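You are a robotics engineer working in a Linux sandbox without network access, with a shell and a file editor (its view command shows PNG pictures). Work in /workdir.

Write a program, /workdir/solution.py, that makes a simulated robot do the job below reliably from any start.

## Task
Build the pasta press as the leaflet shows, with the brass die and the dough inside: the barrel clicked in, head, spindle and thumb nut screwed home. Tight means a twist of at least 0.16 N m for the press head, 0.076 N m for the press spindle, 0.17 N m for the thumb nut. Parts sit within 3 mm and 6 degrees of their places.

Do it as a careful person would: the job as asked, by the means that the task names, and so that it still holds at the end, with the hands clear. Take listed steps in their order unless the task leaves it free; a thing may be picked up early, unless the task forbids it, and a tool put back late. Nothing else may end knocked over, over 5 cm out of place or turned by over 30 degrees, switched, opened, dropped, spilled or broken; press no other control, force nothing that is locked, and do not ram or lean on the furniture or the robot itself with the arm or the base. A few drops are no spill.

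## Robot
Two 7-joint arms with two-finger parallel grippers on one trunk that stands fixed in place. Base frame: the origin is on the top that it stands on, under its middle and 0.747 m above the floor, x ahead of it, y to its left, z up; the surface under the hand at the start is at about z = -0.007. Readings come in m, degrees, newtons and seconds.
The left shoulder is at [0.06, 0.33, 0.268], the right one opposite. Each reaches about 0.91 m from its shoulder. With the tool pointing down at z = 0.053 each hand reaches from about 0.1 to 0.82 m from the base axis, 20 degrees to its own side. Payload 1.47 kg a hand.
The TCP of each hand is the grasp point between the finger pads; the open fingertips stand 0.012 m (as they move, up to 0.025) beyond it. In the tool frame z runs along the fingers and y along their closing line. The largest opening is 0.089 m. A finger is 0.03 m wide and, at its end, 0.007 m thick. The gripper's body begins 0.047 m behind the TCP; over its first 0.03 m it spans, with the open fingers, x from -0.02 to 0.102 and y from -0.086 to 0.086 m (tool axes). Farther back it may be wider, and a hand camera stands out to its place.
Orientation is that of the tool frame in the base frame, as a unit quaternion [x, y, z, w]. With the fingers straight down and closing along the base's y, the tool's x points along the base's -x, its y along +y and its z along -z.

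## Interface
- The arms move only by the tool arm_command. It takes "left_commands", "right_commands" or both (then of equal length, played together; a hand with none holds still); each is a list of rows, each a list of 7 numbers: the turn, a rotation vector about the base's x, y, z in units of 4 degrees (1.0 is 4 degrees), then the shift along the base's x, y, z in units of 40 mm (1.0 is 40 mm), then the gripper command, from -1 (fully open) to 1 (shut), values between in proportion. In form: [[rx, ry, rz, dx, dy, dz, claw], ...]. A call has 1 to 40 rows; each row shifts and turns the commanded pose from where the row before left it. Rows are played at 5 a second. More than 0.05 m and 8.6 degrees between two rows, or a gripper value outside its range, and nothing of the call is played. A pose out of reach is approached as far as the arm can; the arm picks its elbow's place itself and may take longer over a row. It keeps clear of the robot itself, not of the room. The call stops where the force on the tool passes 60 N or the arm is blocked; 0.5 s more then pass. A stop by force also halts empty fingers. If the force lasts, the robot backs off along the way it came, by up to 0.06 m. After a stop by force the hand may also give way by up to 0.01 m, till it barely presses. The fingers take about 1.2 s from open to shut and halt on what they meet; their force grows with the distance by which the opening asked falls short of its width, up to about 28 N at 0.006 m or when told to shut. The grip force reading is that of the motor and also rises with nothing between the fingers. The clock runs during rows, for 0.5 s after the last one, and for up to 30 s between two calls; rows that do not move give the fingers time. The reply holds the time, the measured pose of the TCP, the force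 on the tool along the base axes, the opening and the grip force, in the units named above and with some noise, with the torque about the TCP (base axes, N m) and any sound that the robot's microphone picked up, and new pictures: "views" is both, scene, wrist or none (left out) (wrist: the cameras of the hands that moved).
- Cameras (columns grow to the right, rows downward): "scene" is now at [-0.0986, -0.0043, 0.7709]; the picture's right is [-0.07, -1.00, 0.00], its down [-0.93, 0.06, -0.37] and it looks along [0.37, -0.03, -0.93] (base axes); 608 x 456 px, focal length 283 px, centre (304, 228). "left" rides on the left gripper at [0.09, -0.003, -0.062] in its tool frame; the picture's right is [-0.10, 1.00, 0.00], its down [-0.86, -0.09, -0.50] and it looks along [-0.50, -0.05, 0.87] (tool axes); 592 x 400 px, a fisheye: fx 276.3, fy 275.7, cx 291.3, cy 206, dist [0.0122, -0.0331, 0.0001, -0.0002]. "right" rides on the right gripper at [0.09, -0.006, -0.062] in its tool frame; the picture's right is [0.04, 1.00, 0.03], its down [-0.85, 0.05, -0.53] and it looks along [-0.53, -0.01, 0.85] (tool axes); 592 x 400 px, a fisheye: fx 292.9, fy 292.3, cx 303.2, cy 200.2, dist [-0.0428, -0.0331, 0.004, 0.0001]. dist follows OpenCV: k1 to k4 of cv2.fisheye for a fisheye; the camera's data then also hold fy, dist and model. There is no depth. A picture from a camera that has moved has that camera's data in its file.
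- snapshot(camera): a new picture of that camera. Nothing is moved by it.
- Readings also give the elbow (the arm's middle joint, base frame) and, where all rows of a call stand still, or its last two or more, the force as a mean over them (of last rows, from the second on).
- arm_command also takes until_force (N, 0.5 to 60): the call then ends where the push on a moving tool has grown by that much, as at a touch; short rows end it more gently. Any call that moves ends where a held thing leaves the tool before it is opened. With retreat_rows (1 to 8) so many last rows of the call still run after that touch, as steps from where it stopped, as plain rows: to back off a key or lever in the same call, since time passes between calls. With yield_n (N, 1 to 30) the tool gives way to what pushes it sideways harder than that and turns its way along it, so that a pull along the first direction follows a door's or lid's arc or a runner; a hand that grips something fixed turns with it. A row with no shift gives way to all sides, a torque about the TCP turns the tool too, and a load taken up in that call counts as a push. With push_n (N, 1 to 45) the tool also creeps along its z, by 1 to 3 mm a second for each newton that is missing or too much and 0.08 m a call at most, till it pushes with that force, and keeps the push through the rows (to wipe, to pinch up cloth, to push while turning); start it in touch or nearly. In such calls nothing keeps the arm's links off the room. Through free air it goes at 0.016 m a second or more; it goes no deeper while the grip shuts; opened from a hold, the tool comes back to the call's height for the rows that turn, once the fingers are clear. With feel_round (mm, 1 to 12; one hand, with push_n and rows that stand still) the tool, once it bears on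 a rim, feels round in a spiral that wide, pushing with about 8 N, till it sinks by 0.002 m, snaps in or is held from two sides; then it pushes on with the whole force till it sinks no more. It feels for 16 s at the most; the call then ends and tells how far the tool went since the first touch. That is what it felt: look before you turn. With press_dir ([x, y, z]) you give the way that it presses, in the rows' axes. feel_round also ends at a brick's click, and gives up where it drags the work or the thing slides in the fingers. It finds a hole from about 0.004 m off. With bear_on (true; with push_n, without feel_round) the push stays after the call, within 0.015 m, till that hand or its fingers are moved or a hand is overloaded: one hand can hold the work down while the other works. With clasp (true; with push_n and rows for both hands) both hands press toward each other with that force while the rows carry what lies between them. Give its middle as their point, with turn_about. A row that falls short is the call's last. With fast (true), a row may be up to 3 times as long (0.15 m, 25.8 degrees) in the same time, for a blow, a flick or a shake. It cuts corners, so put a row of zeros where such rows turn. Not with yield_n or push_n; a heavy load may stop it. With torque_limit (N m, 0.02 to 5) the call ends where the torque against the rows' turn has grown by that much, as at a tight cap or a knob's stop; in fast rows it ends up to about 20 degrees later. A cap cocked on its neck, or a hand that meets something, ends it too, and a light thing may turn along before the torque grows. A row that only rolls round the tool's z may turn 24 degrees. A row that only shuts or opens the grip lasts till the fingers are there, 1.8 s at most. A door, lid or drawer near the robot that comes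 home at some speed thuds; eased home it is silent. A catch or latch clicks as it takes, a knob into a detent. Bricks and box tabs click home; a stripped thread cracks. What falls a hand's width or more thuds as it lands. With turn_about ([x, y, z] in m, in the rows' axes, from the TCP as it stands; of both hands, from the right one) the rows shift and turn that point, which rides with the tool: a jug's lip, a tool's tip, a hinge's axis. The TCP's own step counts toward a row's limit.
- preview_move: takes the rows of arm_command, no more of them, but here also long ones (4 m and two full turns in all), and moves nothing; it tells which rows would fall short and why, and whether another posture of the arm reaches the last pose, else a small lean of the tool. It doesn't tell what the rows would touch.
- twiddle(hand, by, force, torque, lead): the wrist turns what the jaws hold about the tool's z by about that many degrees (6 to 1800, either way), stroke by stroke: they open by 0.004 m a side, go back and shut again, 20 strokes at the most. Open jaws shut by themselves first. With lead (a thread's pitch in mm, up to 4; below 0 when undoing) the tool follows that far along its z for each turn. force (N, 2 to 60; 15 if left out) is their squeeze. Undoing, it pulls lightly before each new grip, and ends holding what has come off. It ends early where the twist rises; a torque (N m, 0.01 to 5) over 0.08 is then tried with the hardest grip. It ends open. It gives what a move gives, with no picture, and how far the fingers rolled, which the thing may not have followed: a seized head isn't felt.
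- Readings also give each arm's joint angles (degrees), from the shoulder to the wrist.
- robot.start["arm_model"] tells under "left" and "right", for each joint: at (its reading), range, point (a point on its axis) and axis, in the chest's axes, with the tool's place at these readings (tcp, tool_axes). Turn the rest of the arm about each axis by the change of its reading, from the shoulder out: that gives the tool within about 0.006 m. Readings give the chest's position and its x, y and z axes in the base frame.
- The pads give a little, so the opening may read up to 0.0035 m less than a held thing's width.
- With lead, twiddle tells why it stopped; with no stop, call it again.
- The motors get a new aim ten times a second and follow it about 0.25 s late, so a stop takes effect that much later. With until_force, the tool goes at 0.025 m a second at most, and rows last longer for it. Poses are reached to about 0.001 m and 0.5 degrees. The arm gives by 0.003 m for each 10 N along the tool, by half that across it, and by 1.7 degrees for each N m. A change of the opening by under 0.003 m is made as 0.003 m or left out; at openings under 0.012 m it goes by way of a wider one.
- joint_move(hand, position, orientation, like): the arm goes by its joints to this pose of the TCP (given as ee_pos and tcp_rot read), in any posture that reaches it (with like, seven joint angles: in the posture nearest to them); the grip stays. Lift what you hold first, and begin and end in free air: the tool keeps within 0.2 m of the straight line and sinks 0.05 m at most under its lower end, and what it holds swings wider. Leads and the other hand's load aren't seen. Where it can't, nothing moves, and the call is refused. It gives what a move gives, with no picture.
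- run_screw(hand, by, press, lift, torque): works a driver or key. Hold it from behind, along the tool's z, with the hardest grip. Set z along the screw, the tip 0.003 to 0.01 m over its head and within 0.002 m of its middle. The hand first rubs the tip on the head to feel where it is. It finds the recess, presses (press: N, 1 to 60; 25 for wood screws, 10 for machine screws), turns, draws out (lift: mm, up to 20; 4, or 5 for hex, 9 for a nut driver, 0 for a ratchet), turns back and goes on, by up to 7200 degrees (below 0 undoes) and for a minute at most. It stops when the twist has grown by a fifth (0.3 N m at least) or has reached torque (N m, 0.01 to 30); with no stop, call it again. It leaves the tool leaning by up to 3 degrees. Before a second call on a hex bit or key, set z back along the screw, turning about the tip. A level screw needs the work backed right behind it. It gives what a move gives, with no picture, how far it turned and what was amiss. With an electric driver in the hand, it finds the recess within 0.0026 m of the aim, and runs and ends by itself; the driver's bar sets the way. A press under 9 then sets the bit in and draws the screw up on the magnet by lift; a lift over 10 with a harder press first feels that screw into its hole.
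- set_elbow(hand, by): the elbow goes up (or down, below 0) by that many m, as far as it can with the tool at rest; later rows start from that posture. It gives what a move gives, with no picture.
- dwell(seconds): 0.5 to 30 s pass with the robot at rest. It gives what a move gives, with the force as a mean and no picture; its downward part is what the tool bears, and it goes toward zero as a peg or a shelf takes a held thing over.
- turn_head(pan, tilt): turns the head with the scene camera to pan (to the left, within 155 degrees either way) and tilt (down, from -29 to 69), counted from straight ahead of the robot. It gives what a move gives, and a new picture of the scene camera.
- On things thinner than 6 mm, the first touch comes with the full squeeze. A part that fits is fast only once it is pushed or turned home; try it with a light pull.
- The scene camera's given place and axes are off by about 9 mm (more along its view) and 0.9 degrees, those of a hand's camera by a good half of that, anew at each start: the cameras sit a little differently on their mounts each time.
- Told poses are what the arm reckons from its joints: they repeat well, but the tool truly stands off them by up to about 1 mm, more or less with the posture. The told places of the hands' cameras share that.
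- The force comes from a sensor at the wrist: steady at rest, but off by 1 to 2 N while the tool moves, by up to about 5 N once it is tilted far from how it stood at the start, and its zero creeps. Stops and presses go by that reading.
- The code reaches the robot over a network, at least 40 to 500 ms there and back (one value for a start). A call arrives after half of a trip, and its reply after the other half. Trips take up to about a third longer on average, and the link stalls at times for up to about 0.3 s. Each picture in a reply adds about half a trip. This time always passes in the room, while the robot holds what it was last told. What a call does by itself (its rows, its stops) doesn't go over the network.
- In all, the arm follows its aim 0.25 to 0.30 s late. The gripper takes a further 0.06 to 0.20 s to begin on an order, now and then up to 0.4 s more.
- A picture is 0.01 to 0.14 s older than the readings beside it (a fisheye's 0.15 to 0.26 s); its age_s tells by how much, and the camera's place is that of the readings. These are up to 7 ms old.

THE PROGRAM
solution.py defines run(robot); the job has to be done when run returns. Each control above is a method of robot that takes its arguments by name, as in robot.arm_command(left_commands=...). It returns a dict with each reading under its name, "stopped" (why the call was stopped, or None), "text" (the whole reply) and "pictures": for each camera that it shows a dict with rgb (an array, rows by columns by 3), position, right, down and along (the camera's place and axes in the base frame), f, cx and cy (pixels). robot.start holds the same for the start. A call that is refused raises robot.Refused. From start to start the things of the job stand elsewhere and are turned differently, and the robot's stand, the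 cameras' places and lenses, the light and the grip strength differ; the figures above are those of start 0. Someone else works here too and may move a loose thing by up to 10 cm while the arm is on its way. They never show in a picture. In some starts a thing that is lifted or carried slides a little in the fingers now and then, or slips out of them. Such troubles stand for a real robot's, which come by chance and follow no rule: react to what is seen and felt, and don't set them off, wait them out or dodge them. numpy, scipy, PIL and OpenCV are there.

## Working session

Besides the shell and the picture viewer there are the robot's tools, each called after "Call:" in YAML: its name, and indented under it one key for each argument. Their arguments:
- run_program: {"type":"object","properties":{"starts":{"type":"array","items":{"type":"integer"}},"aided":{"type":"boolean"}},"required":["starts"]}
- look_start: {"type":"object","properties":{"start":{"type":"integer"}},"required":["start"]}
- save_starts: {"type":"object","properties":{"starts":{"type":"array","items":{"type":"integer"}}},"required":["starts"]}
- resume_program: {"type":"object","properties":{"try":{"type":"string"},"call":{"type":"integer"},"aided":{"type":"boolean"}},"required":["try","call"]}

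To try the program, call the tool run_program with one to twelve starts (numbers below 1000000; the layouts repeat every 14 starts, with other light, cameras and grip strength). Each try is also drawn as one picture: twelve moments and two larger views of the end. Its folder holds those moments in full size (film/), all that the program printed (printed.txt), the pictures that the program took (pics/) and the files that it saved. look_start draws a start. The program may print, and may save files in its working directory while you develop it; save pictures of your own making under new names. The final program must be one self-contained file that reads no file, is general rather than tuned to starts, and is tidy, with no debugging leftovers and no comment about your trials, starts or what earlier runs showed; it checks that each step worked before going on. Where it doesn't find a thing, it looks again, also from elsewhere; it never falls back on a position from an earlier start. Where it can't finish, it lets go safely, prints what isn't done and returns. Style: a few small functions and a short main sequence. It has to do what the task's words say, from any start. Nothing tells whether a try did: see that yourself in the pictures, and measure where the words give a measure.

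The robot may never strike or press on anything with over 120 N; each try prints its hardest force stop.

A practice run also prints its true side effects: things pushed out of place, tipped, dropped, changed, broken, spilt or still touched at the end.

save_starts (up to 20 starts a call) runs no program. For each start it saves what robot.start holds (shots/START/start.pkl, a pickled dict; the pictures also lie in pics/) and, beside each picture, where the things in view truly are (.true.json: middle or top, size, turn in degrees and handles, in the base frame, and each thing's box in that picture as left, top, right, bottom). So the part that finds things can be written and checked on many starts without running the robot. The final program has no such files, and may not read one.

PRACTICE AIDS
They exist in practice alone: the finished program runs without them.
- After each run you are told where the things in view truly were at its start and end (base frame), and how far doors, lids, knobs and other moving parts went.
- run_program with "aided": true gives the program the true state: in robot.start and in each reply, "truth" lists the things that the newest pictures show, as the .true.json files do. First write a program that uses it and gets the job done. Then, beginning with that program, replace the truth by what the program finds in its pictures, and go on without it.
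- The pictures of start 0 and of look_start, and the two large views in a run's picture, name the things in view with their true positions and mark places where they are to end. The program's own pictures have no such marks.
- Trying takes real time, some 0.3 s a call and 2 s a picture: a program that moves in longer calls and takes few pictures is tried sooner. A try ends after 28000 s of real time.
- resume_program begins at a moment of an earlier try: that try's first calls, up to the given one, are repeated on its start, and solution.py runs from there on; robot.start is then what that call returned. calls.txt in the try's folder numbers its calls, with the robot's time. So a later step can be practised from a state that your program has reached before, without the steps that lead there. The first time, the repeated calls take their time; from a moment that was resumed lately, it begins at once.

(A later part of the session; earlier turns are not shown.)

```bash
cd /workdir && wc -l src/*.py dev/*.py dev/*.sh && cat build.sh && cat src/10_geometry.py && cat src/50_arm.py
```

```text
   180 src/10_geometry.py
    54 src/20_models.py
   114 src/30_vision.py
    91 src/40_search.py
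   218 src/50_arm.py
   343 src/60_bench.py
   266 src/70_steps.py
    32 dev/ba.py
    43 dev/drop.py
    32 dev/e1.py
    20 dev/e10.py
    52 dev/e11.py
    29 dev/e12.py
    26 dev/e13.py
    28 dev/e2.py
    25 dev/e3.py
    31 dev/e4.py
    37 dev/e5.py
    32 dev/e6.py
    29 dev/e7.py
    24 dev/e8.py
    27 dev/e9.py
    74 dev/env.py
    39 dev/geo.py
    44 dev/hook.py
   129 dev/lib0.py
    20 dev/lib1.py
    36 dev/m1.py
     9 dev/m2.py
    24 dev/p1.py
    27 dev/p2.py
    27 dev/p3.py
    19 dev/p4.py
    12 dev/rep.py
    26 dev/s1.py
    35 dev/tail.py
    24 dev/topple.py
    25 dev/topple2.py
    26 dev/topple3.py
    26 dev/x1.py
     2 dev/lg.sh
     2 dev/sm.sh
  2359 total
cd /workdir; cat src/[0-9]*.py dev/hook.py dev/tail.py > solution.py
"""Builds the pasta press: barrel, brass die, dough, piston, head, spindle, crank, thumb nut.

Lengths are in millimetres and angles in degrees; a pose is a 4 x 4 matrix in the base frame.
"""
from contextlib import suppress
from dataclasses import dataclass
from functools import partial
from heapq import heappop, heappush
from itertools import chain, combinations, product

import cv2
import numpy as np
from numpy.linalg import inv, norm
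from scipy.spatial.transform import Rotation


class Trouble(Exception):
    """A step did not go as intended."""


class Slipped(Exception):
    """The hand has lost its part."""


# ---------------------------------------------------------------- geometry

def frame(shift=(0, 0, 0), turn=(0, 0, 0)):
    """The pose with this origin and this rotation vector."""
    pose = np.eye(4)
    pose[:3, :3] = cv2.Rodrigues(np.radians(np.array(turn, float)))[0]
    pose[:3, 3] = shift
    return pose


def stance(place=(0, 0, 0), heading=0, lean=0):
    """The pose whose x points to a heading and whose z leans that way."""
    return frame(place, (0, 0, heading)) @ frame(turn=(0, lean, 0))


def raised(pose, by):
    return frame((0, 0, by)) @ pose


def level(pose, height):
    return raised(pose, height - pose[2, 3])


def backed(pose, by):
    """A pose drawn back along its own z."""
    return pose @ frame((0, 0, by))


def about(pose, turn):
    """The motion that turns things about a pose's z."""
    return pose @ stance(heading=turn) @ inv(pose)


def carry(pose, points):
    return np.asarray(points) @ pose[:3, :3].T + pose[:3, 3]


def turn_of(pose):
    return np.degrees(cv2.Rodrigues(pose[:3, :3])[0].ravel())


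def bearing(vector):
    return np.degrees(np.arctan2(vector[1], vector[0]))


def lean_of(pose):
    """By how much a pose's z leans toward x."""
    return bearing(pose[2::-2, 2])


def alike(pose, other, shift, turn):
    between = inv(pose) @ other
    return norm(between[:3, 3]) < shift and norm(turn_of(between)) < turn


def wrapped(angle, period=360):
    return (angle + period / 2) % period - period / 2


def lattice(reach, step):
    marks = np.arange(step / 2 - reach, reach, step)
    return np.array(list(product(marks, marks, [0])))


def slopes_of(function, numbers):
    here = function(numbers)
    return 1000 * np.transpose([function(numbers + nudge) - here for nudge in np.eye(len(numbers)) / 1000])


def line(start, end):
    """Points along an edge, and the edge's direction at each."""
    along = np.subtract(end, start, dtype=float)
    count = int(np.clip(norm(along) / 3, 3, 12))
    points = start + np.outer((np.arange(count) + 1) / (count + 1), along)
    return np.c_[points, np.tile(along / norm(along), (count, 1))]


@dataclass
class Tube:
    """An upright cylinder, hollow if it has a bore."""
    radius: float
    foot: float
    top: float
    bore: float = 0
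    x: float = 0
    y: float = 0
    fillet: float = 0

    def distance(self, p):
        r = np.hypot(p[..., 0] - self.x, p[..., 1] - self.y)
        ends = np.maximum(p[..., 2] - self.top, self.foot - p[..., 2])
        solid = corner(r - self.radius + self.fillet, ends + self.fillet) - self.fillet
        return np.maximum(solid, self.bore - r) if self.bore else solid

    def edges(self, eye):
        toward = complex(eye[0] - self.x, eye[1] - self.y)
        for r, (z, up) in product(filter(None, (self.radius, self.bore)), ((self.foot, -1), (self.top, 1))):
            out = np.exp(1j * np.linspace(0, 2 * np.pi, 12 + int(r), endpoint=False))
            grazed = abs(eye[2] - z) + 1j * abs((toward / out).real - r)
            cut = (1 + 1j - grazed / abs(grazed)) * self.fillet * (r == self.radius)
            rim = complex(self.x, self.y) + out * (r - cut.real)
            yield np.stack([rim.real, rim.imag, z - up * cut.imag, -out.imag, out.real, 0 * out.real], 1)
        for side in (-1, 1) * bool(abs(toward) > self.radius):
            a = np.angle(toward) + side * np.arccos(self.radius / abs(toward))
            x, y = self.x + self.radius * np.cos(a), self.y + self.radius * np.sin(a)
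            yield line((x, y, self.foot), (x, y, self.top))


@dataclass
class Box:
    """A block that lies along x, evenly about y = 0."""
    back: float
    front: float
    half: float
    foot: float
    top: float

    def distance(self, p):
        side = corner(np.maximum(p[..., 0] - self.front, self.back - p[..., 0]),
                      abs(p[..., 1]) - self.half)
        return corner(side, np.maximum(p[..., 2] - self.top, self.foot - p[..., 2]))

    def edges(self, eye):
        ends = list(product((self.back, self.front), (-self.half, self.half), (self.foot, self.top)))
        for i, bit in product(range(8), (1, 2, 4)):
            if not i & bit:
                yield line(ends[i], ends[i | bit])


def corner(a, b):
    """Joins the signed distances to two faces that meet at a right angle."""
    return np.hypot(np.maximum(a, 0), np.maximum(b, 0)) + np.minimum(np.maximum(a, b), 0)


def distance(shape, points):
    return np.min([solid.distance(points) for solid in shape], axis=0)


def edges_of(shape, eye):
    return np.vstack([edge for solid in shape for edge in solid.edges(eye)])


def points_of(shape, pose=np.eye(4)):
    return carry(pose, np.vstack([edges_of(shape, eye)[:, :3] for eye in 1000 * np.eye(3)]))


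def outline(shape, eye, cover=()):
    """The edge points of a shape that can be seen from the eye, with their directions."""
    edges = edges_of(shape, eye)
    rays = eye - edges[:, :3]
    rays /= norm(rays, axis=1, keepdims=True)
    steps = edges[:, None, :3] + rays[:, None] * np.geomspace(1, 130, 36)[:, None]
    seen = edges[distance([*shape, *cover], steps).min(1) > -0.05]
    return seen[:, :3], seen[:, 3:]


# ---------------------------------------------------------------- the arms

TIPS = frame((0, 0, 24.5), (180, 0, 0))   # the hand's frame: at the fingertips, z up, x to the camera
CRUISE = 320                              # the height at which the fingertips clear everything
DOWN = [0, 0, -1]
WIDEST = 88.9
PLAY = 14                                 # by how much the fingers open wider than a part
POISE = 60                                # how far back from a part the hand pauses for a look
BACKDROP = 335                            # how far behind the ring an elbow is still off the wall


class Arm:
    """One arm with its gripper and its camera."""

    def __init__(self, robot, side, stand):
        self.robot, self.side, self.reply = robot, side, robot.start
        self.model = robot.start['arm_model'][side]
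        self.chest = 1000 * np.array(robot.start['chest position'])
        self.pivots = self.chest + 1000 * np.array(self.model['point'])
        self.stand = stand
        self.mount = np.eye(4)
        self.opening = WIDEST
        self.load = self.held = None    # the part in the hand, and its pose there

    def reading(self, name):
        return np.array(self.reply[f'{self.side}_{name}'])

    @property
    def pose(self):
        turn = Rotation.from_quat(self.reading('tcp_rot')).as_rotvec(degrees=True)
        return frame(1000 * self.reading('ee_pos'), turn) @ TIPS

    @property
    def width(self):
        return 1000 * self.reading('gripper_width')

    @property
    def scale(self):
        return norm(self.stand[:, 0])

    def above(self, pose):
        return self.pose[2, 3] - pose[2, 3]

    def span(self, pose):
        return norm(pose[:2, 3] - self.pivots[0][:2])

    def outward(self, pose):
        return bearing(pose[:3, 3] - self.pivots[0])

    def behind(self, points):
        """How far points lie from the ring toward the wall."""
        return (points - self.stand[:3, 3]) @ self.stand[:3, 0] / self.scale

    def aloft(self, pose):
        """The nearest pose where the hand can turn freely."""
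        return frame(min(0, 200 - self.behind(pose[:3, 3])) * self.stand[:3, 0]) @ level(pose, CRUISE)

    def forward(self, joints):
        """The hand's pose at these joint angles, and the places of the wrist and of the elbow's two ends."""
        hand = np.eye(4)
        hand[:3] = np.c_[np.transpose(self.model['tool_axes']), self.chest + 1000 * np.array(self.model['tcp'])]
        axes = np.array(self.model['axis'])
        elbow = self.pivots[3] + np.outer((-15, 85) if self.side == 'left' else (15, -85), axes[3])
        limb = np.vstack([self.pivots[4], elbow])
        for i in reversed(range(7)):
            swing = frame(turn=axes[i] * (joints[i] - self.model['at'][i]))
            swing[:3, 3] = self.pivots[i] - carry(swing, self.pivots[i])
            hand, limb = swing @ hand, carry(swing, limb) if i < 4 else limb
        return hand @ TIPS, limb

    def solve(self, goal):
        """Joint angles that give a pose with the elbow up and off the wall."""
        def misses(joints):
            hand, limb = self.forward(joints)
            return np.r_[hand[:3, 3] - goal[:3, 3], 3 * turn_of(inv(goal) @ hand),
                         0.1 * np.maximum(self.behind(limb) - BACKDROP, 0), 0.02 * joints[2]]

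        sign, out = (-1 if self.side == 'left' else 1), self.outward(goal)
        joints = np.array([sign * out, -10, 0, 120, 0, 70, sign * wrapped(out - bearing(goal[:, 0]))])
        for damping in np.geomspace(0.001, 0.5, 18):
            slopes = slopes_of(misses, joints)
            step = -np.linalg.solve(slopes.T @ slopes + damping * np.eye(7), slopes.T @ misses(joints))
            joints += step * 20 / max(20, abs(step).max())
        limits = (np.array(self.model['range']) + (2, -2)).T
        if norm(misses(joints)[:-1]) > 1 or any(outside(joints, limits)) or self.behind(goal[:3, 3]) > 270:
            raise Trouble('it is out of reach')
        return joints

    def way(self, goal, count):
        """So many poses that the hand passes on a swing to a goal, and whether the elbow keeps off the wall."""
        postures = np.linspace(self.reading('joint angles'), self.solve(goal), count + 1)
        hands, limbs = zip(*map(self.forward, postures[1:]))
        return hands, self.behind(np.vstack(limbs)).max() < BACKDROP + 20

    def call(self, control, **how):
        try:
            self.reply = getattr(self.robot, control)(**how)
        except self.robot.Refused as refusal:
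            raise Trouble(refusal) from None
        if self.load and 'left the tool' in self.reply['text']:
            self.load = None
            raise Slipped('it slipped out of the fingers')

    def rows(self, goal, pace):
        start, end = self.pose @ inv(TIPS), goal @ inv(TIPS)
        turn, shift = turn_of(end @ inv(start)), end[:3, 3] - start[:3, 3]
        count = min(int(max(norm(shift) / pace, norm(turn) / 8)) + 1, 38)
        return [np.r_[turn / 4, shift / 40] / count] * count + [np.zeros(6)] * 2

    def commands(self, rows):
        claw = np.clip(1 - 2 * self.opening / WIDEST, -1, 1)
        return {f'{self.side}_commands': [np.r_[row, claw].tolist() for row in rows]}

    def move(self, goal, pace=30):
        """Goes straight to a pose through free air, by so many millimetres a row."""
        for allowed in (1, 6):
            self.call('arm_command', **self.commands(self.rows(goal, pace)))
            if norm(self.pose[:3, 3] - goal[:3, 3]) < allowed:
                return
            if self.reply['stopped']:
                break
        raise Trouble(f'the {self.side} arm fell short')

    def feel(self, goal, pace, force):
        """Goes toward a pose till it meets a force. Gives how far above the pose it ends."""
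        self.call('arm_command', **self.commands(self.rows(goal, pace)), until_force=force)
        return self.above(goal)

    def creep(self, goal):
        """Goes down to a pose so that a touch would stop it; after a mere jolt it goes on."""
        gap = np.inf
        while gap > 3:
            gap, before = self.feel(goal, 5, 4), gap
            if gap > max(3, before - 3):
                raise Trouble('the hand met something on its way down')

    def lower(self, goal):
        """Steps to right above a pose, and creeps down to it."""
        self.move(raised(goal, min(self.above(goal), max(50, 130 - goal[2, 3]))))
        self.creep(goal)

    def rub(self, goal, force):
        """Goes sideways to a pose while bearing down with a force."""
        rows = [np.zeros(6)] * 3 + self.rows(goal, 3)
        self.call('arm_command', **self.commands(rows), push_n=force, press_dir=DOWN)

    def can_move(self, goal):
        return self.robot.preview_move(**self.commands(self.rows(goal, 12)))['text'].startswith('every row')

    def rest(self, **how):
        self.call('arm_command', **self.commands([np.zeros(6)] * 3), **how)

    def press(self, force):
        """Bears down with a force. Tells whether something snapped in."""
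        self.rest(push_n=min(force, 45), press_dir=DOWN)
        if force > 45 and 'snap' not in self.reply['text']:
            self.feel(raised(self.pose, -8), 0.5, force - 45)
        return 'snap' in self.reply['text']

    def grip(self, opening):
        self.opening = opening
        self.rest()

    def empty(self):
        """Whether nothing is between the fingers; a soft grip may take a few readings to show."""
        for _ in range(6):
            if self.reading('finger_force') > 0.5:
                return self.width < 8
            self.rest()
        return True

    def take(self, kind):
        """Shuts the fingers on a part; on the dough they shut softly, and get time to settle."""
        width = kind.width * self.scale
        for opening in [width - 3.7] * 4 if kind is DOUGH else [0]:
            self.grip(opening)
        if self.empty() or abs(self.width - width) > 7:
            raise Trouble('the fingers did not take it')

    def let_go(self):
        self.load = None
        self.grip(self.width + PLAY)
        self.move(backed(self.pose, 45), 15)

    def look(self):
        self.rest(views='wrist')
        return View(self.reply['pictures'][self.side], self.mount)

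    def rise(self):
        """Goes aloft. A swivelled elbow is led on the first stretch; the hand straightens up if it has to."""
        if self.pose[2, 3] < 100 and abs(self.reading('joint angles')[2]) > 20:
            with suppress(Trouble):
                self.swing(self.solve(level(self.pose, 130)))
        goal = self.aloft(self.pose)
        if not alike(self.pose, goal, 10, 1):
            self.move(goal if self.can_move(goal) else stance(goal[:3, 3], bearing(goal[:, 0])))

    def swing(self, joints):
        goal, _ = self.forward(joints)
        tool = goal @ inv(TIPS)
        self.call('joint_move', hand=self.side, position=(tool[:3, 3] / 1000).tolist(), like=joints.tolist(),
                  orientation=Rotation.from_matrix(tool[:3, :3]).as_quat().tolist())
        if not alike(self.pose, goal, 10, 4):
            raise Trouble(f'the {self.side} arm fell short')

    def travel(self, goal):
        """Rises and swings to above a pose: stretched out past the wall, and not rolling the wrist beside the mast."""
        self.rise()
        goal = level(goal, CRUISE)
        start, end = self.reading('joint angles'), self.solve(goal)
        here, there = norm(self.pose[:2, 3]), norm(goal[:2, 3])
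        if not self.way(goal, 8)[1]:
            self.swing(np.array([(start[0] + end[0]) / 2, 25, (start[2] + end[2]) / 2, 58, 0, 97, end[6]]))
        elif min(here, there) < 175:
            self.swing(np.r_[start[:6], end[6]] if here > there else np.r_[end[:6], start[6]])
        self.swing(end)
```

```bash
cd /workdir && cat src/60_bench.py
```

```text
# ---------------------------------------------------------------- the bench

MAST = [Tube(58, -10, 40), Box(-80, 55, 28, 40, 108), Box(-110, 18, 20, 108, 800)]
ARM_FOOT = [Tube(63, -10, 10), Tube(48, 10, 330)]
SHOULDER = Tube(145, 200, 340)              # the room that a shoulder sweeps
IDLE_HAND = Tube(110, 300, 900, x=280)      # where a hand waits, from its shoulder
LEAFLET = [Box(0, 200, 900, 0, 300)]
OVERHANGS = [(112, 0, 86), (-57, 0, 104)]   # the corners of a leaning hand that come nearest to the bench
SURE = 0.37                                 # the likeness from which a thing counts as seen


def hand_points(opening):
    """Points on the skin of a hand."""
    half = opening / 2
    shape = [Box(-15, 15, half + 8, 0, 12), Box(-15, 15, half + 15, 12, 50), Box(-18, 18, half + 48, 55, 110),
             Box(-22, 22, 53, 72, 140), Tube(38, 102, 170), Tube(46, 170, 300),
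             Box(-57, 78, 22, 104, 144), Box(78, 112, 20, 86, 124)]
    points = np.mgrid[-60:120:7, -98:99:7, 0:300:7].reshape(3, -1).T
    return points[abs(distance(shape, points) + 1) < 3.6]


def find_stand(robot):
    """The rough pose of the stand; the head looks round if the first pictures don't show it."""
    views = [View(picture) for picture in robot.start['pictures'].values()]
    for pan in (None, 0, 50, -50):
        if pan is not None:
            views.append(View(robot.turn_head(pan=pan, tilt=60)['pictures']['scene']))
        rough = search(STAND, views, frame((450, 0, -5)), 750)[0][1]
        score, pose = max((search(STAND, [view], rough, 90)[0] for view in views), key=lambda entry: entry[0])
        if score > 0.13:
            return pose
    raise Trouble('the stand was not found')


def grips(kind, part, floor):
    """Poses of the hand that take a part as it stands or lies, each with how much it is disliked."""
    facing = bearing(part[:, 0 if abs(part[2, 2]) > 0.5 else 2])
    for (rank, (x, z)), turn, lean in product(enumerate(kind.holds), range(0, 360, 10), range(-56, 33, 8)):
        goal = stance(carry(part, (x, 0, z)), facing + turn, lean)
        held = inv(goal) @ part
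        if abs(held[1, 2]) < 0.1 and (abs(held[1, 0]) < 0.1 and abs(held[1, 1]) > 0.5 or not x):
            slant = lean_of(held)
            goal = goal @ frame((np.clip(slant / 4, -11, 11), 0, np.clip(12 - abs(slant) / 4, -12, 0)))
            yield 2 * rank + abs(lean) / 4, raised(goal, max(0, floor + 1 + 16 * abs(goal[2, 0]) - goal[2, 3]))


def regrips(kind, held):
    """How often a part that is held so has to be taken anew till it is held from above, the crank near its hub."""
    turns = (abs(lean_of(held)) + 42) // 90
    return turns + (kind is CRANK and (turns > 0 or inv(held)[0, 3] > -30))


class Bench:
    """The arms that reach the stand, and where the things are, in the stand's own frame."""

    def __init__(self, robot):
        stand = find_stand(robot)
        near, far = sorted((Arm(robot, side, stand) for side in ('left', 'right')), key=lambda arm: arm.span(stand))
        self.arms, self.arm = [near, far] if far.span(stand) < 550 else [near], far
        self.places, self.bases, self.built, self.barred, self.yellow = {}, {}, {}, [], 0
        views = [self.calibrate(arm) for arm in self.arms][-1]
        self.former = self.survey(0)
        self.spot(views[4:] + self.former)
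        self.clearings = [(a + b) / 2 for a, b in combinations(self.places.values(), 2)] + [*self.places.values()]

    def use(self, arm):
        """Changes to an arm; the other one makes room."""
        if arm is not self.arm:
            self.arm.travel(self.arm.aloft(stance(self.arm.pivots[0] + (IDLE_HAND.x, 0, 0))))
            self.arm = arm

    def obstacles(self, arm, goal, built):
        """The poses and shapes of what a hand has to keep clear of near a goal."""
        for kind, place in ({STAND: np.eye(4)} | self.places | built).items():
            yield arm.stand @ place, kind.shape
        for kind, place in self.bases.items():
            yield arm.stand @ place, kind.base
        for each in self.arms:
            yield frame((*each.pivots[0][:2], 0)), ARM_FOOT if each is arm else [*ARM_FOOT, SHOULDER, IDLE_HAND]
        yield stance(heading=arm.reply['head pan, tilt'][0]), MAST
        yield arm.stand @ stance((max(arm.behind(goal[:3, 3]) + 50, 120) / arm.scale, 0, 0), lean=30), LEAFLET

    def gap(self, arm, goal, skin, built):
        """How near the points on a hand and its load come to other things, with the hand at a pose."""
        obstacles = self.obstacles(arm, goal, built)
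        return min(distance(shape, carry(inv(pose) @ goal, skin)).min() for pose, shape in obstacles)

    def open_above(self, arm, goal, skin, built):
        return all(self.gap(arm, raised(goal, lift), skin, built) > 2 for lift in range(0, CRUISE, 20))

    def strain(self, arm, goal, skin, built):
        """How awkward it is for a hand to be at a pose; infinite if it would touch something."""
        gap = self.gap(arm, goal, skin, built)
        if gap < 2 or carry(inv(arm.stand) @ goal, OVERHANGS)[:, 2].min() < 4:
            return np.inf
        return 60 / gap + (wrapped(bearing(goal[:, 0]) - arm.outward(goal)) / 110) ** 2 + arm.span(goal) / 50

    def effort(self, arm, goal):
        """How far the elbow has to swivel on the way down to a pose.

        It is infinite if the wrist has no room there, or if the hand would be folded round the shoulder.
        """
        with suppress(Trouble):
            postures = [arm.solve(pose) for pose in np.linspace(goal, level(goal, CRUISE), 3)]
            wrist = arm.forward(postures[0])[1][0]
            fold = wrapped(arm.outward(frame(wrist)) - arm.outward(goal))
            if abs(fold) < 45 and self.gap(arm, goal, carry(inv(goal), [wrist]), self.built) > 65:
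                return max(abs(joints[2]) for joints in postures)
        return np.inf

    def easiest(self, options, skin, built):
        """The arms and poses of those options (dislike, arm, pose) that are clear and in reach, the easiest first."""
        queue = sorted((dislike + self.strain(arm, goal, skin, built), False, i)
                       for i, (dislike, arm, goal) in enumerate(options))
        while queue and queue[0][0] < np.inf:
            cost, reckoned, i = heappop(queue)
            _, arm, goal = options[i]
            if reckoned:
                yield arm, goal
            elif self.open_above(arm, goal, skin, built):
                heappush(queue, (cost + self.effort(arm, goal) / 10, True, i))

    def hop(self, stop):
        """Swings the hand with its part to above a near pose: as low as it can, and drawn in if the mast is in the way."""
        def room(pose):
            return min(self.gap(arm, pose, skin, self.built), *carry(inv(arm.stand) @ pose, skin)[:, 2])

        arm = self.arm
        skin = np.vstack([hand_points(arm.width), points_of(arm.load.shape, arm.held)])
        for share, height in product((0, 0.15, 0.3, 0.4), np.arange(arm.pose[2, 3], CRUISE + 30, 15)):
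            goal, safe = level(frame(share * (arm.pivots[0] - stop[:3, 3])) @ stop, height), False
            with suppress(Trouble):
                way, safe = arm.way(goal, 4)
            if safe and all(room(level(pose, height)) > 15 for pose in way):
                if height > arm.pose[2, 3]:
                    arm.move(level(arm.pose, height), 20)
                return arm.swing(arm.solve(goal))
        raise Trouble('there is no low way')

    def convey(self, goal):
        """Brings the hand above a pose. A part is carried low, where it would not fall far."""
        arm = self.arm
        if arm.load:
            between = inv(level(arm.pose, 0)) @ level(goal, 0)
            with suppress(Trouble):
                for stop in arm.way(goal, 1 + int(norm([*between[:3, 3], *turn_of(between)]) / 50))[0]:
                    self.hop(stop)
                if alike(level(arm.pose, 0), level(goal, 0), 10, 5):
                    return
        arm.travel(goal)

    def approach(self, options, failed=()):
        """Takes the first of these arms and poses that works, and brings that hand above it."""
        failed = list(failed)
        for arm, goal in options:
            if not any(arm is other and alike(goal, pose, 20, 15) for other, pose in failed):
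                with suppress(Trouble):
                    self.use(arm)
                    self.convey(goal)
                    if arm.can_move(goal):
                        return arm, goal
                failed.append((arm, goal))
            if len(failed) > 40:
                break
        raise Trouble('no hand gets there')

    def hover(self, x, z, turns=(0, -40, 40, -80, 80)):
        """Brings the hand upright above a point of the stand, with its camera turned so far from outward."""
        spot = self.arm.stand @ frame((x, 0, z))
        return self.approach((self.arm, stance(spot[:3, 3], self.arm.outward(spot) + turn)) for turn in turns)

    def probe(self, x, z, reach, force=3):
        """Feels down to below a point with the shut fingers. Gives how far above the point they stop."""
        arm, goal = self.hover(x, z)
        arm.grip(0)
        arm.move(raised(goal, 40))
        arm.feel(raised(goal, 8), 5, 3)
        return arm.feel(raised(goal, -reach), 1, force) - reach

    def peer(self):
        """Looks into the barrel. Gives by how much the yellow in there has changed since the last look."""
        arm, _ = self.hover(0, RIM)
        view, before = arm.look(), self.yellow
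        mouth = carry(inv(view.pose) @ arm.stand, lattice(11, 2) + (0, 0, RIM))
        _, green, blue = np.median(sample(view.rgb, view.project(mouth))[0], axis=0) + 10
        self.yellow = (green - blue) / (green + blue)
        return abs(self.yellow - before)

    def tour(self, arm, stops):
        """Pictures from those of these stops that the arm reaches: x, y, z, heading and lean."""
        views = []
        for x, y, z, heading, lean in stops:
            spot = arm.stand @ frame((x, y, 0))
            goal = stance((*spot[:2, 3], z), arm.outward(spot) + heading, lean)
            with suppress(Trouble):
                self.approach([(arm, goal)] if self.effort(arm, goal) < np.inf else [])
                arm.move(goal)
                views.append(arm.look())
        return views

    def calibrate(self, arm):
        """Measures the stand, its size, and how the arm's camera sits. Gives the pictures."""
        def adjust(guesses, shape, cover=(), reach=12, rise=10):
            slack = (10, 10, rise, 0, 0, 5, 0.05, 5, 5, 5, 0.5, 0.5, 0.5)
            fits = [fit(shape, guess, views, slack, reach, cover) for guess in guesses]
            arm.stand, mount, quality = max(fits, key=lambda entry: entry[2])
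            arm.mount = arm.mount @ mount
            for view in views:
                view.pose = view.pose @ mount
            return quality

        views = self.tour(arm, [(0, 0, CRUISE, heading, 0) for heading in (-135, -45, 45, 135)])
        adjust([search(STAND, views, arm.stand @ sized(scale), 90)[0][1] for scale in (0.94, 1, 1.07)], STAND.shape)
        attitudes = ((150, 0), (90, -25), (0, 15), (-45, -15), (-90, -25), (-150, 0))
        views += self.tour(arm, [(0, 0, 185, *attitude) for attitude in attitudes])
        adjust([arm.stand], STAND.shape)
        if adjust([arm.stand], [RING, *BOLTS], CASTING, 5) < 0.6:
            raise Trouble('the stand could not be measured')
        arm.stand = raised(arm.stand, self.probe(COLUMN.x, RING.top, 8))
        arm.rise()
        adjust([arm.stand], [RING, *BOLTS], CASTING, 5, rise=0)
        return views

    def spot(self, views):
        """Notes where the loose parts stand. Gives the scores of those that the views show."""
        stand, seen = self.arm.stand, dict.fromkeys(self.places.keys() & {SPARE}, 1)
        sightings = [(score, kind, inv(stand) @ pose) for kind in PARTS + [SPARE] if kind not in self.built
                     for score, pose in search(kind, views, stand, 390) if score > SURE]
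        for score, kind, place in sorted(sightings, key=lambda entry: (entry[1] is SPARE, -entry[0])):
            if kind not in seen and all(norm((place - self.places[other])[:2, 3]) > 28 for other in seen):
                seen[kind], self.places[kind] = score, place
                if kind.base:
                    self.bases[kind] = place
        return seen

    def in_base(self, kind, pose):
        return kind in self.bases and norm((inv(self.arm.stand) @ pose - self.bases[kind])[:3, 3]) < 15

    def survey(self, y):
        """Pictures of the bench all round, from above the stand or from beside it."""
        self.arms[-1].grip(WIDEST)
        return self.tour(self.arms[-1], [(0, y, CRUISE, heading, 0) for heading in range(-150, 151, 60)])

    def suspects(self, kind):
        """Places where a part may be: where it seems to stand and where the bench has changed, from more and more views."""
        views, stand = [], self.arms[-1].stand
        for y in (0, 190, -190):
            views += self.survey(y)
            found = [(self.spot(views).get(kind, 0), stand @ self.places.pop(kind, np.eye(4)))]
            for centre in changes(views, self.former, stand) if y == 0 else ():
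                score, pose = best_first(search(kind, views, centre, 30, tilt)[0] for tilt in kind.tilts)[0]
                found.append((score - max(0, *likeness(kind, kind.shape, pose, HERE, self.former)), pose))
            taken = [(0, 0), *(place[:2, 3] for place in self.places.values())]
            for score, pose in best_first(found)[:4]:
                middle = carry(inv(stand) @ pose, (0, 0, top_of(kind) / 2))[:2]
                if score > 0.2 and middle[0] < 270 and norm(middle - taken, axis=1).min() > 22:
                    taken.append(middle)
                    yield inv(stand) @ pose

    def inspect(self, kind, place):
        """Looks closely at a place from three sides. If the part is there, notes how it stands or lies."""
        arm, views = self.arm, []
        x, y, _ = carry(place, (0, 0, top_of(kind) / 2))
        near = np.array([min(x, 150), y])   # short of the leaflet
        arm.grip(WIDEST)
        for heading in (0, 120, 240):
            options = [(back / 10 + abs(turn) / 10 + lean / 4, arm,
                        stance(carry(arm.stand, (*near * (1 - back / 500), 55 + top_of(kind) + back)), heading + turn, lean))
                       for back, turn, lean in product((0, 40, 90, 150), (-40, 0, 40), (0, 20))]
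            with suppress(Trouble):
                arm.lower(self.approach(self.easiest(options, hand_points(WIDEST), self.built))[1])
                views.append(arm.look())
        score, pose = identify(kind, views, arm.stand @ frame((x, y, 0))) if views else (0, None)
        if score > 0.35:
            self.places[kind] = inv(arm.stand) @ pose
        return kind in self.places

    def find(self, kind):
        """Tells whether a part is on the bench; looks for it if its place is not known."""
        return kind in self.places or any(self.inspect(kind, place) for place in self.suspects(kind))

    def seats(self, arm, kind):
        """The poses that a part may have when it has entered the press."""
        seat = arm.stand @ frame((0, 0, kind.heights[1]))
        if kind is CRANK:
            knobs = [seat @ stance(heading=bearing(self.built[SPINDLE][:, 0]) + turn) @ frame((THROW, 0, 0))
                     for turn in range(0, 360, 90)]
            return [knob for knob in knobs if arm.span(knob) > SHOULDER.radius + 10]
        return [seat @ stance(heading=turn) for turn in ((-90, 90) if kind is BARREL else range(0, 360, 30))]

    def entries(self, arm, kind, held):
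        """The poses of the hand that put a held part in its seat, the easiest first."""
        options = [(0, arm, seat @ inv(held)) for seat in self.seats(arm, kind)]
        return self.easiest(options, hand_points(kind.width * arm.scale + PLAY), {})

    def grasps(self, kind, place, spare=0):
        """The arms and the poses from which they go in to take a part, with so many regrips to spare."""
        options, skin = [], hand_points(kind.width * self.arm.scale + PLAY)
        for arm in self.arms:
            part = arm.stand @ place
            for dislike, goal in grips(kind, part, arm.stand[2, 3]):
                held = inv(goal) @ part
                room = distance(kind.shape, carry(inv(held), skin[skin[:, 2] > 68])).min()
                if room > 0 and regrips(kind, held) <= spare:
                    options.append((dislike + 100 * regrips(kind, held), arm, goal))
        for arm, goal in self.easiest(options, skin, self.built):
            poised, held = backed(goal, POISE), inv(goal) @ arm.stand @ place
            if self.open_above(arm, poised, skin, self.built) and (spare or any(self.entries(arm, kind, held))):
                yield arm, poised

    def berths(self, arm, kind):
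        """The poses of the hand that set a held part down, upright if it can, where it can be taken better."""
        load, options = points_of(kind.shape, arm.held), []
        for clearing, heading, tilt, short in product(self.clearings, range(0, 360, 45), (0, 90, -90, 180), (0, 9)):
            goal = stance(heading=heading, lean=tilt - short - lean_of(arm.held))   # it rights itself by a little
            points = carry(goal, load)
            goal[:3, 3] = (arm.stand @ clearing)[:3, 3] - (*points[:, :2].mean(0), points[:, 2].min())
            if goal[2, 2] > 0.5:
                options.append((abs(tilt) + 4 * short, arm, goal))
        skin = np.vstack([hand_points(arm.width + PLAY), load])
        for _, goal in self.easiest(options, skin, self.built):
            if any(self.grasps(kind, inv(arm.stand) @ goal @ arm.held, max(regrips(kind, arm.held) - 1, 0))):
                yield arm, goal

    def ways_out(self, kind, place):
        """The shifts that slide a part past the other things to where it can be taken, the roomiest first."""
        arm, ways = self.arm, []
        part, body = arm.stand @ place, points_of(kind.shape)
        for length, heading in product((40, 70, 100), range(0, 360, 30)):
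            steps = [frame(stance(heading=heading)[:3, 0] * step) for step in range(10, length + 1, 10)]
            gaps = [self.gap(arm, step @ part, body, self.built) for step in steps]
            if min(gaps) > 0:
                ways.append((gaps[-1] - length, steps[-1]))
        return (shift for _, shift in best_first(ways) if any(self.grasps(kind, inv(arm.stand) @ shift @ part, 3)))

    def perches(self, kind, place, shift, skin):
        """The arms and poses that have the fingertips on top of a part, and room to go on by a shift."""
        top = points_of(kind.shape, self.arm.stand @ place)[:, 2].max()
        options = [(dislike, arm, goal) for arm in self.arms for dislike, goal in grips(kind, arm.stand @ place, top)]
        return ((arm, goal) for arm, goal in self.easiest(options, skin, self.built)
                if any(self.easiest([(0, arm, shift @ goal)], skin, self.built)))
```

```bash
cd /workdir && cat src/70_steps.py
```

```text
# ---------------------------------------------------------------- handling a part

def sight(bench, kind, pose, views):
    """The pose of a part on the bench, after one more close look at where it is thought to be."""
    views.append(bench.arm.look())
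    shape = [*kind.shape, *kind.base] if bench.in_base(kind, pose) else kind.shape
    turns = bool(kind.period) or abs(pose[2, 2]) < 0.5
    pose, _, _ = fit(shape, pose, views, (8, 8, 0.5, 0, 0, 5 * turns), 8 / len(views))
    if contour(shape, pose, HERE, views[-1])[0] < (0.17, 0.3, 0.15)[len(views) - 1]:
        raise Trouble('it is not where it was')
    return pose


def draw_out(bench, kind, place):
    """Slides a part that is hemmed in to where it can be taken, with the fingertips on its top or astride it."""
    opening = kind.width / 2 if abs(place[2, 2]) < 0.5 else 0
    for shift in bench.ways_out(kind, place):
        with suppress(Trouble):
            arm, goal = bench.approach(bench.perches(kind, place, shift, hand_points(opening)))
            arm.grip(opening)
            arm.lower(raised(goal, 6))
            arm.feel(raised(goal, -15), 2, 2)
            arm.rub(shift @ arm.pose, 3 if kind is DOUGH else 7)
            arm.move(backed(arm.pose, 45), 15)
            bench.inspect(kind, inv(arm.stand) @ shift @ arm.stand @ place)
            return


def reach_for(bench, kind):
    """Puts the open fingers round a part, looking at it again and again on the way. Gives its pose in the hand."""
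    place = bench.places.pop(kind)
    for arm in bench.arms:
        arm.grip(kind.width * arm.scale + PLAY)
    if len(kind.shape) == 1 and place[2, 2] < 0.5 and not any(bench.grasps(kind, place)):
        place = place @ frame((0, 0, top_of(kind)), (180, 0, 0))   # a plain cylinder may go in either way up
    try:
        arm, poised = bench.approach(chain(bench.grasps(kind, place), bench.grasps(kind, place, 3)), bench.barred)
    except Trouble:
        draw_out(bench, kind, place)
        raise
    part, views = arm.stand @ place, []
    beside = inv(part) @ poised
    bench.barred.append((arm, poised))
    arm.move(level(poised, 140))
    part = sight(bench, kind, part, views)
    arm.lower(part @ beside)
    part = sight(bench, kind, part, views)
    arm.move(part @ beside)
    arm.creep(backed(part @ beside, -POISE))
    bench.barred.pop()
    return inv(arm.pose) @ sight(bench, kind, part, views)


def fetch(bench, kind):
    """Picks a part up. The fingers centre it and square it as they shut."""
    held, arm = reach_for(bench, kind), bench.arm
    arm.take(kind)
    held = frame(turn=np.degrees(held[1, 2]) * np.cross((0, 1, 0), held[:3, 2]) / arm.scale ** 2) @ held
    if kind is CRANK and not regrips(kind, held):
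        held = stance(heading=-wrapped(bearing(held[:, 1]) - 90, 180)) @ held
    arm.load, arm.held = kind, frame((0, -held[1, 3], 0)) @ held
    arm.move(raised(arm.pose, 35) if kind.base else raised(backed(arm.pose, 30), 5), 8)


def regard(arm, kind):
    """Looks whether the part has slid or swung between the fingers, and notes how it is held now."""
    view = arm.look()
    if arm.empty():
        arm.load = None
        raise Slipped('it slipped out of the fingers')
    hand = arm.pose @ np.diag([1, arm.width / (kind.width * arm.scale) if kind is DOUGH else 1, 1, 1])
    shifts, found = lattice(18.5, 1)[:, [0, 2, 1]], []
    for pitch in range(-30, 31, 3):
        held = stance((0, 0, 10), lean=pitch) @ raised(arm.held, -10)
        scores = contour(kind.shape, hand @ held, shifts @ hand[:3, :3].T, view)
        scores *= 1 - 0.007 * abs(pitch) - 0.02 * norm(shifts, axis=1)
        found.append((scores.max(), frame(shifts[scores.argmax()]) @ held))
    score, held = max(found, key=lambda entry: entry[0])
    if score > contour(kind.shape, hand @ arm.held, shifts @ hand[:3, :3].T / 18, view).max() + 0.07:
        arm.held = inv(hand) @ fit(kind.shape, hand @ held, [view], (1, 1, 1, 3, 3, 3 * bool(kind.period)), 1.5)[0]


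def holds_fast(arm):
    """Tries a part with a light pull."""
    arm.feel(raised(arm.pose, 1.5), 1, 12)
    return arm.feel(raised(arm.pose, 8), 1, 5) < -3


def caught(arm, gap):
    """Whether the held part, at rest so far above its seat, has entered. The spindle is turned into its thread."""
    if arm.load is SPINDLE and gap < 12:
        for _ in range(3):
            arm.feel(about(arm.stand, -16) @ arm.pose, 1, 10)
    return gap < 3 and arm.load is not SPINDLE or gap < 12 and holds_fast(arm)


def enter(bench, kind):
    """Lowers the held part into the press, feeling for the opening if it meets a rim, and lets go."""
    arm = bench.arm
    clear = arm.scale * (kind.heights[0] - kind.heights[1]) + 20
    for twist in (0, 4, -4, 8, -8):
        regard(arm, kind)
        if regrips(kind, arm.held):
            raise Trouble('it has to be set down and taken anew')
        _, goal = bench.approach(bench.entries(arm, kind, arm.held))
        seat = about(arm.stand, twist) @ goal @ arm.held
        arm.move(raised(goal, clear))
        regard(arm, kind)
        goal = seat @ inv(arm.held)
        arm.move(raised(goal, clear - 8), 5)
        if caught(arm, arm.feel(goal, 2, 3)):
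            return arm.let_go()
        arm.rest(push_n=5, feel_round=4, press_dir=DOWN)
        if caught(arm, arm.feel(raised(arm.pose, -arm.above(goal)), 2, 3)):
            return arm.let_go()
        arm.feel(raised(arm.pose, clear), 5, 15)
        if arm.reply['stopped']:
            return arm.let_go()
    raise Trouble('it did not go in')


def free_hand(bench):
    """Sets down what the hand still holds where it can be taken anew, and opens the hand."""
    arm, kind = bench.arm, bench.arm.load
    if kind:
        _, goal = bench.approach(bench.berths(arm, kind), bench.barred)
        bench.barred.append((arm, goal))
        arm.lower(raised(goal, 10))
        arm.feel(raised(goal, -8), 1, 3)
        arm.let_go()
        bench.inspect(kind, inv(arm.stand) @ goal @ arm.held)
    else:
        arm.let_go()


def withdraw(arm):
    """Lowers anything that is still held till it rests, and takes the hand clear of the work."""
    with suppress(Trouble, Slipped):
        if arm.load:
            arm.feel(raised(arm.pose, -arm.above(arm.stand)), 5, 3)
            arm.let_go()
        arm.move(raised(arm.aloft(arm.pose), 70))


# ---------------------------------------------------------------- fastening a part

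def click(bench, kind):
    """Presses the barrel down by its lugs till it clicks; if no click is heard, tries whether it holds."""
    lugs, heading = carry(bench.arm.stand, (0, 0, 132)), bearing(bench.arm.stand[:, 0])
    arm, goal = bench.approach((bench.arm, stance(lugs, heading, lean)) for lean in (0, 16, -16))
    arm.grip(kind.width * arm.scale + PLAY)
    for again in (False, True, True):
        arm.lower(goal)
        arm.take(kind)
        fast = again and holds_fast(arm) or any(arm.press(force) for force in (15, 25, 35, 45, 57))
        arm.let_go()
        if fast:
            return bench.peer()
    raise Trouble('it did not click in')


def drop_in(bench, kind, depth=0):
    """Pushes a part so far under the barrel's rim, if it has not fallen by itself, and looks that it is in there."""
    gap = bench.probe(0, RIM - depth, 0)
    goal = raised(bench.arm.pose, -gap)
    if gap > 2 and not any(bench.arm.feel(goal, 1, 40) < 2 for _ in range(4)):
        raise Trouble('it sticks in the mouth of the barrel')
    if bench.peer() < 0.05:
        raise Trouble('it is not seen in the barrel')


def screw(bench, kind, torque, lead):
    """Turns a part till it is tight and feels that it is home; if it binds too high, undoes it and tries again."""
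    arm, proud, tight = bench.arm, kind.heights[1] - kind.heights[2], False
    turns = (-60, -40, -20, 0) if arm.span(arm.stand) < 250 else (0, 30, -30)
    lead = min(4, lead * arm.scale)
    for _ in range(3):
        _, goal = bench.hover(0, kind.heights[2] + proud + kind.holds[0][1], turns)
        arm.grip(kind.width * arm.scale + PLAY)
        arm.lower(goal)
        arm.take(kind)
        arm.grip(arm.width + PLAY)
        if tight:
            arm.call('twiddle', hand=arm.side, by=-400, lead=-lead)
        for _ in range(12):
            arm.call('twiddle', hand=arm.side, by=1800, torque=torque, lead=lead)
            if 'stopped:' in arm.reply['text']:
                break
        tight = 'rose to the torque' in arm.reply['text']
        arm.let_go()
        proud = bench.probe(0, kind.heights[2] + top_of(kind), 4) / arm.scale
        if tight and abs(proud) < 2.8:
            return
    raise Trouble('it did not screw home')


def behold(bench, kind, places, height):
    """Looks at the top of the press from a height, and notes which of these places a part has there."""
    arm = bench.arm
    arm.grip(WIDEST)
    views = bench.tour(arm, [(0, 0, height, heading, 0) for heading in (-60, 0, 60)])
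    score, pose = ranked(kind, kind.shape, [arm.stand @ place for place in places], lattice(2, 0.5), views)[0]
    if score < 0.2:
        raise Trouble('it is not seen in its place')
    bench.built[kind] = inv(arm.stand) @ fit(kind.shape, pose, views, (1, 1, 1, 0, 0, 10), 1)[0]


def screw_spindle(bench, kind):
    screw(bench, kind, torque=0.14, lead=6)
    behold(bench, kind, [stance((0, 0, kind.heights[2]), turn) for turn in range(0, 90, 2)], 245)


def lay_on(bench, kind):
    """Makes sure that the crank is on the square; it sags till the nut is tight."""
    hubs = [stance((0, 0, kind.heights[2]), bearing(bench.built[SPINDLE][:, 0]) + quarter + play, sag)
            for quarter, play, sag in product(range(0, 360, 90), range(-10, 11, 2), range(0, 11, 2))]
    behold(bench, kind, [hub @ frame((THROW, 0, 0)) for hub in hubs], CRUISE)


# ---------------------------------------------------------------- the job

STEPS = [(BARREL, click), (DIE, drop_in), (DOUGH, drop_in), (PISTON, partial(drop_in, depth=10)),
         (HEAD, partial(screw, torque=0.3, lead=2)), (SPINDLE, screw_spindle),
         (CRANK, lay_on), (NUT, partial(screw, torque=0.3, lead=1.1))]


def install(bench, kind, fasten):
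    """Fits one part, and begins again if it is moved, slips or does not go in.

    A part that is nowhere on the bench may be in the press already; fastening it will show.
    """
    tries = 9
    while tries > 0:
        try:
            if bench.find(kind):
                fetch(bench, kind)
                enter(bench, kind)
            else:
                tries -= 3
            fasten(bench, kind)
            bench.built.setdefault(kind, stance((0, 0, kind.heights[2]), 90))
            return
        except (Trouble, Slipped) as trouble:
            print(f'{kind.name}: {trouble}')
            tries -= 1
        for _ in range(3):
            with suppress(Trouble, Slipped):
                free_hand(bench)
                break
        if bench.arm.load:
            break
    raise Trouble(f'the {kind.name} could not be fitted')


def run(robot):
    bench, to_do = None, list(STEPS)
    try:
        bench = Bench(robot)
        while to_do:
            install(bench, *to_do[0])
            to_do.pop(0)
        print('The pasta press is built.')
    except Trouble as trouble:
        print(f'Stopped, as {trouble}. Not fitted:', ', '.join(kind.name for kind, _ in to_do))
    if bench:
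        withdraw(bench.arm)
```

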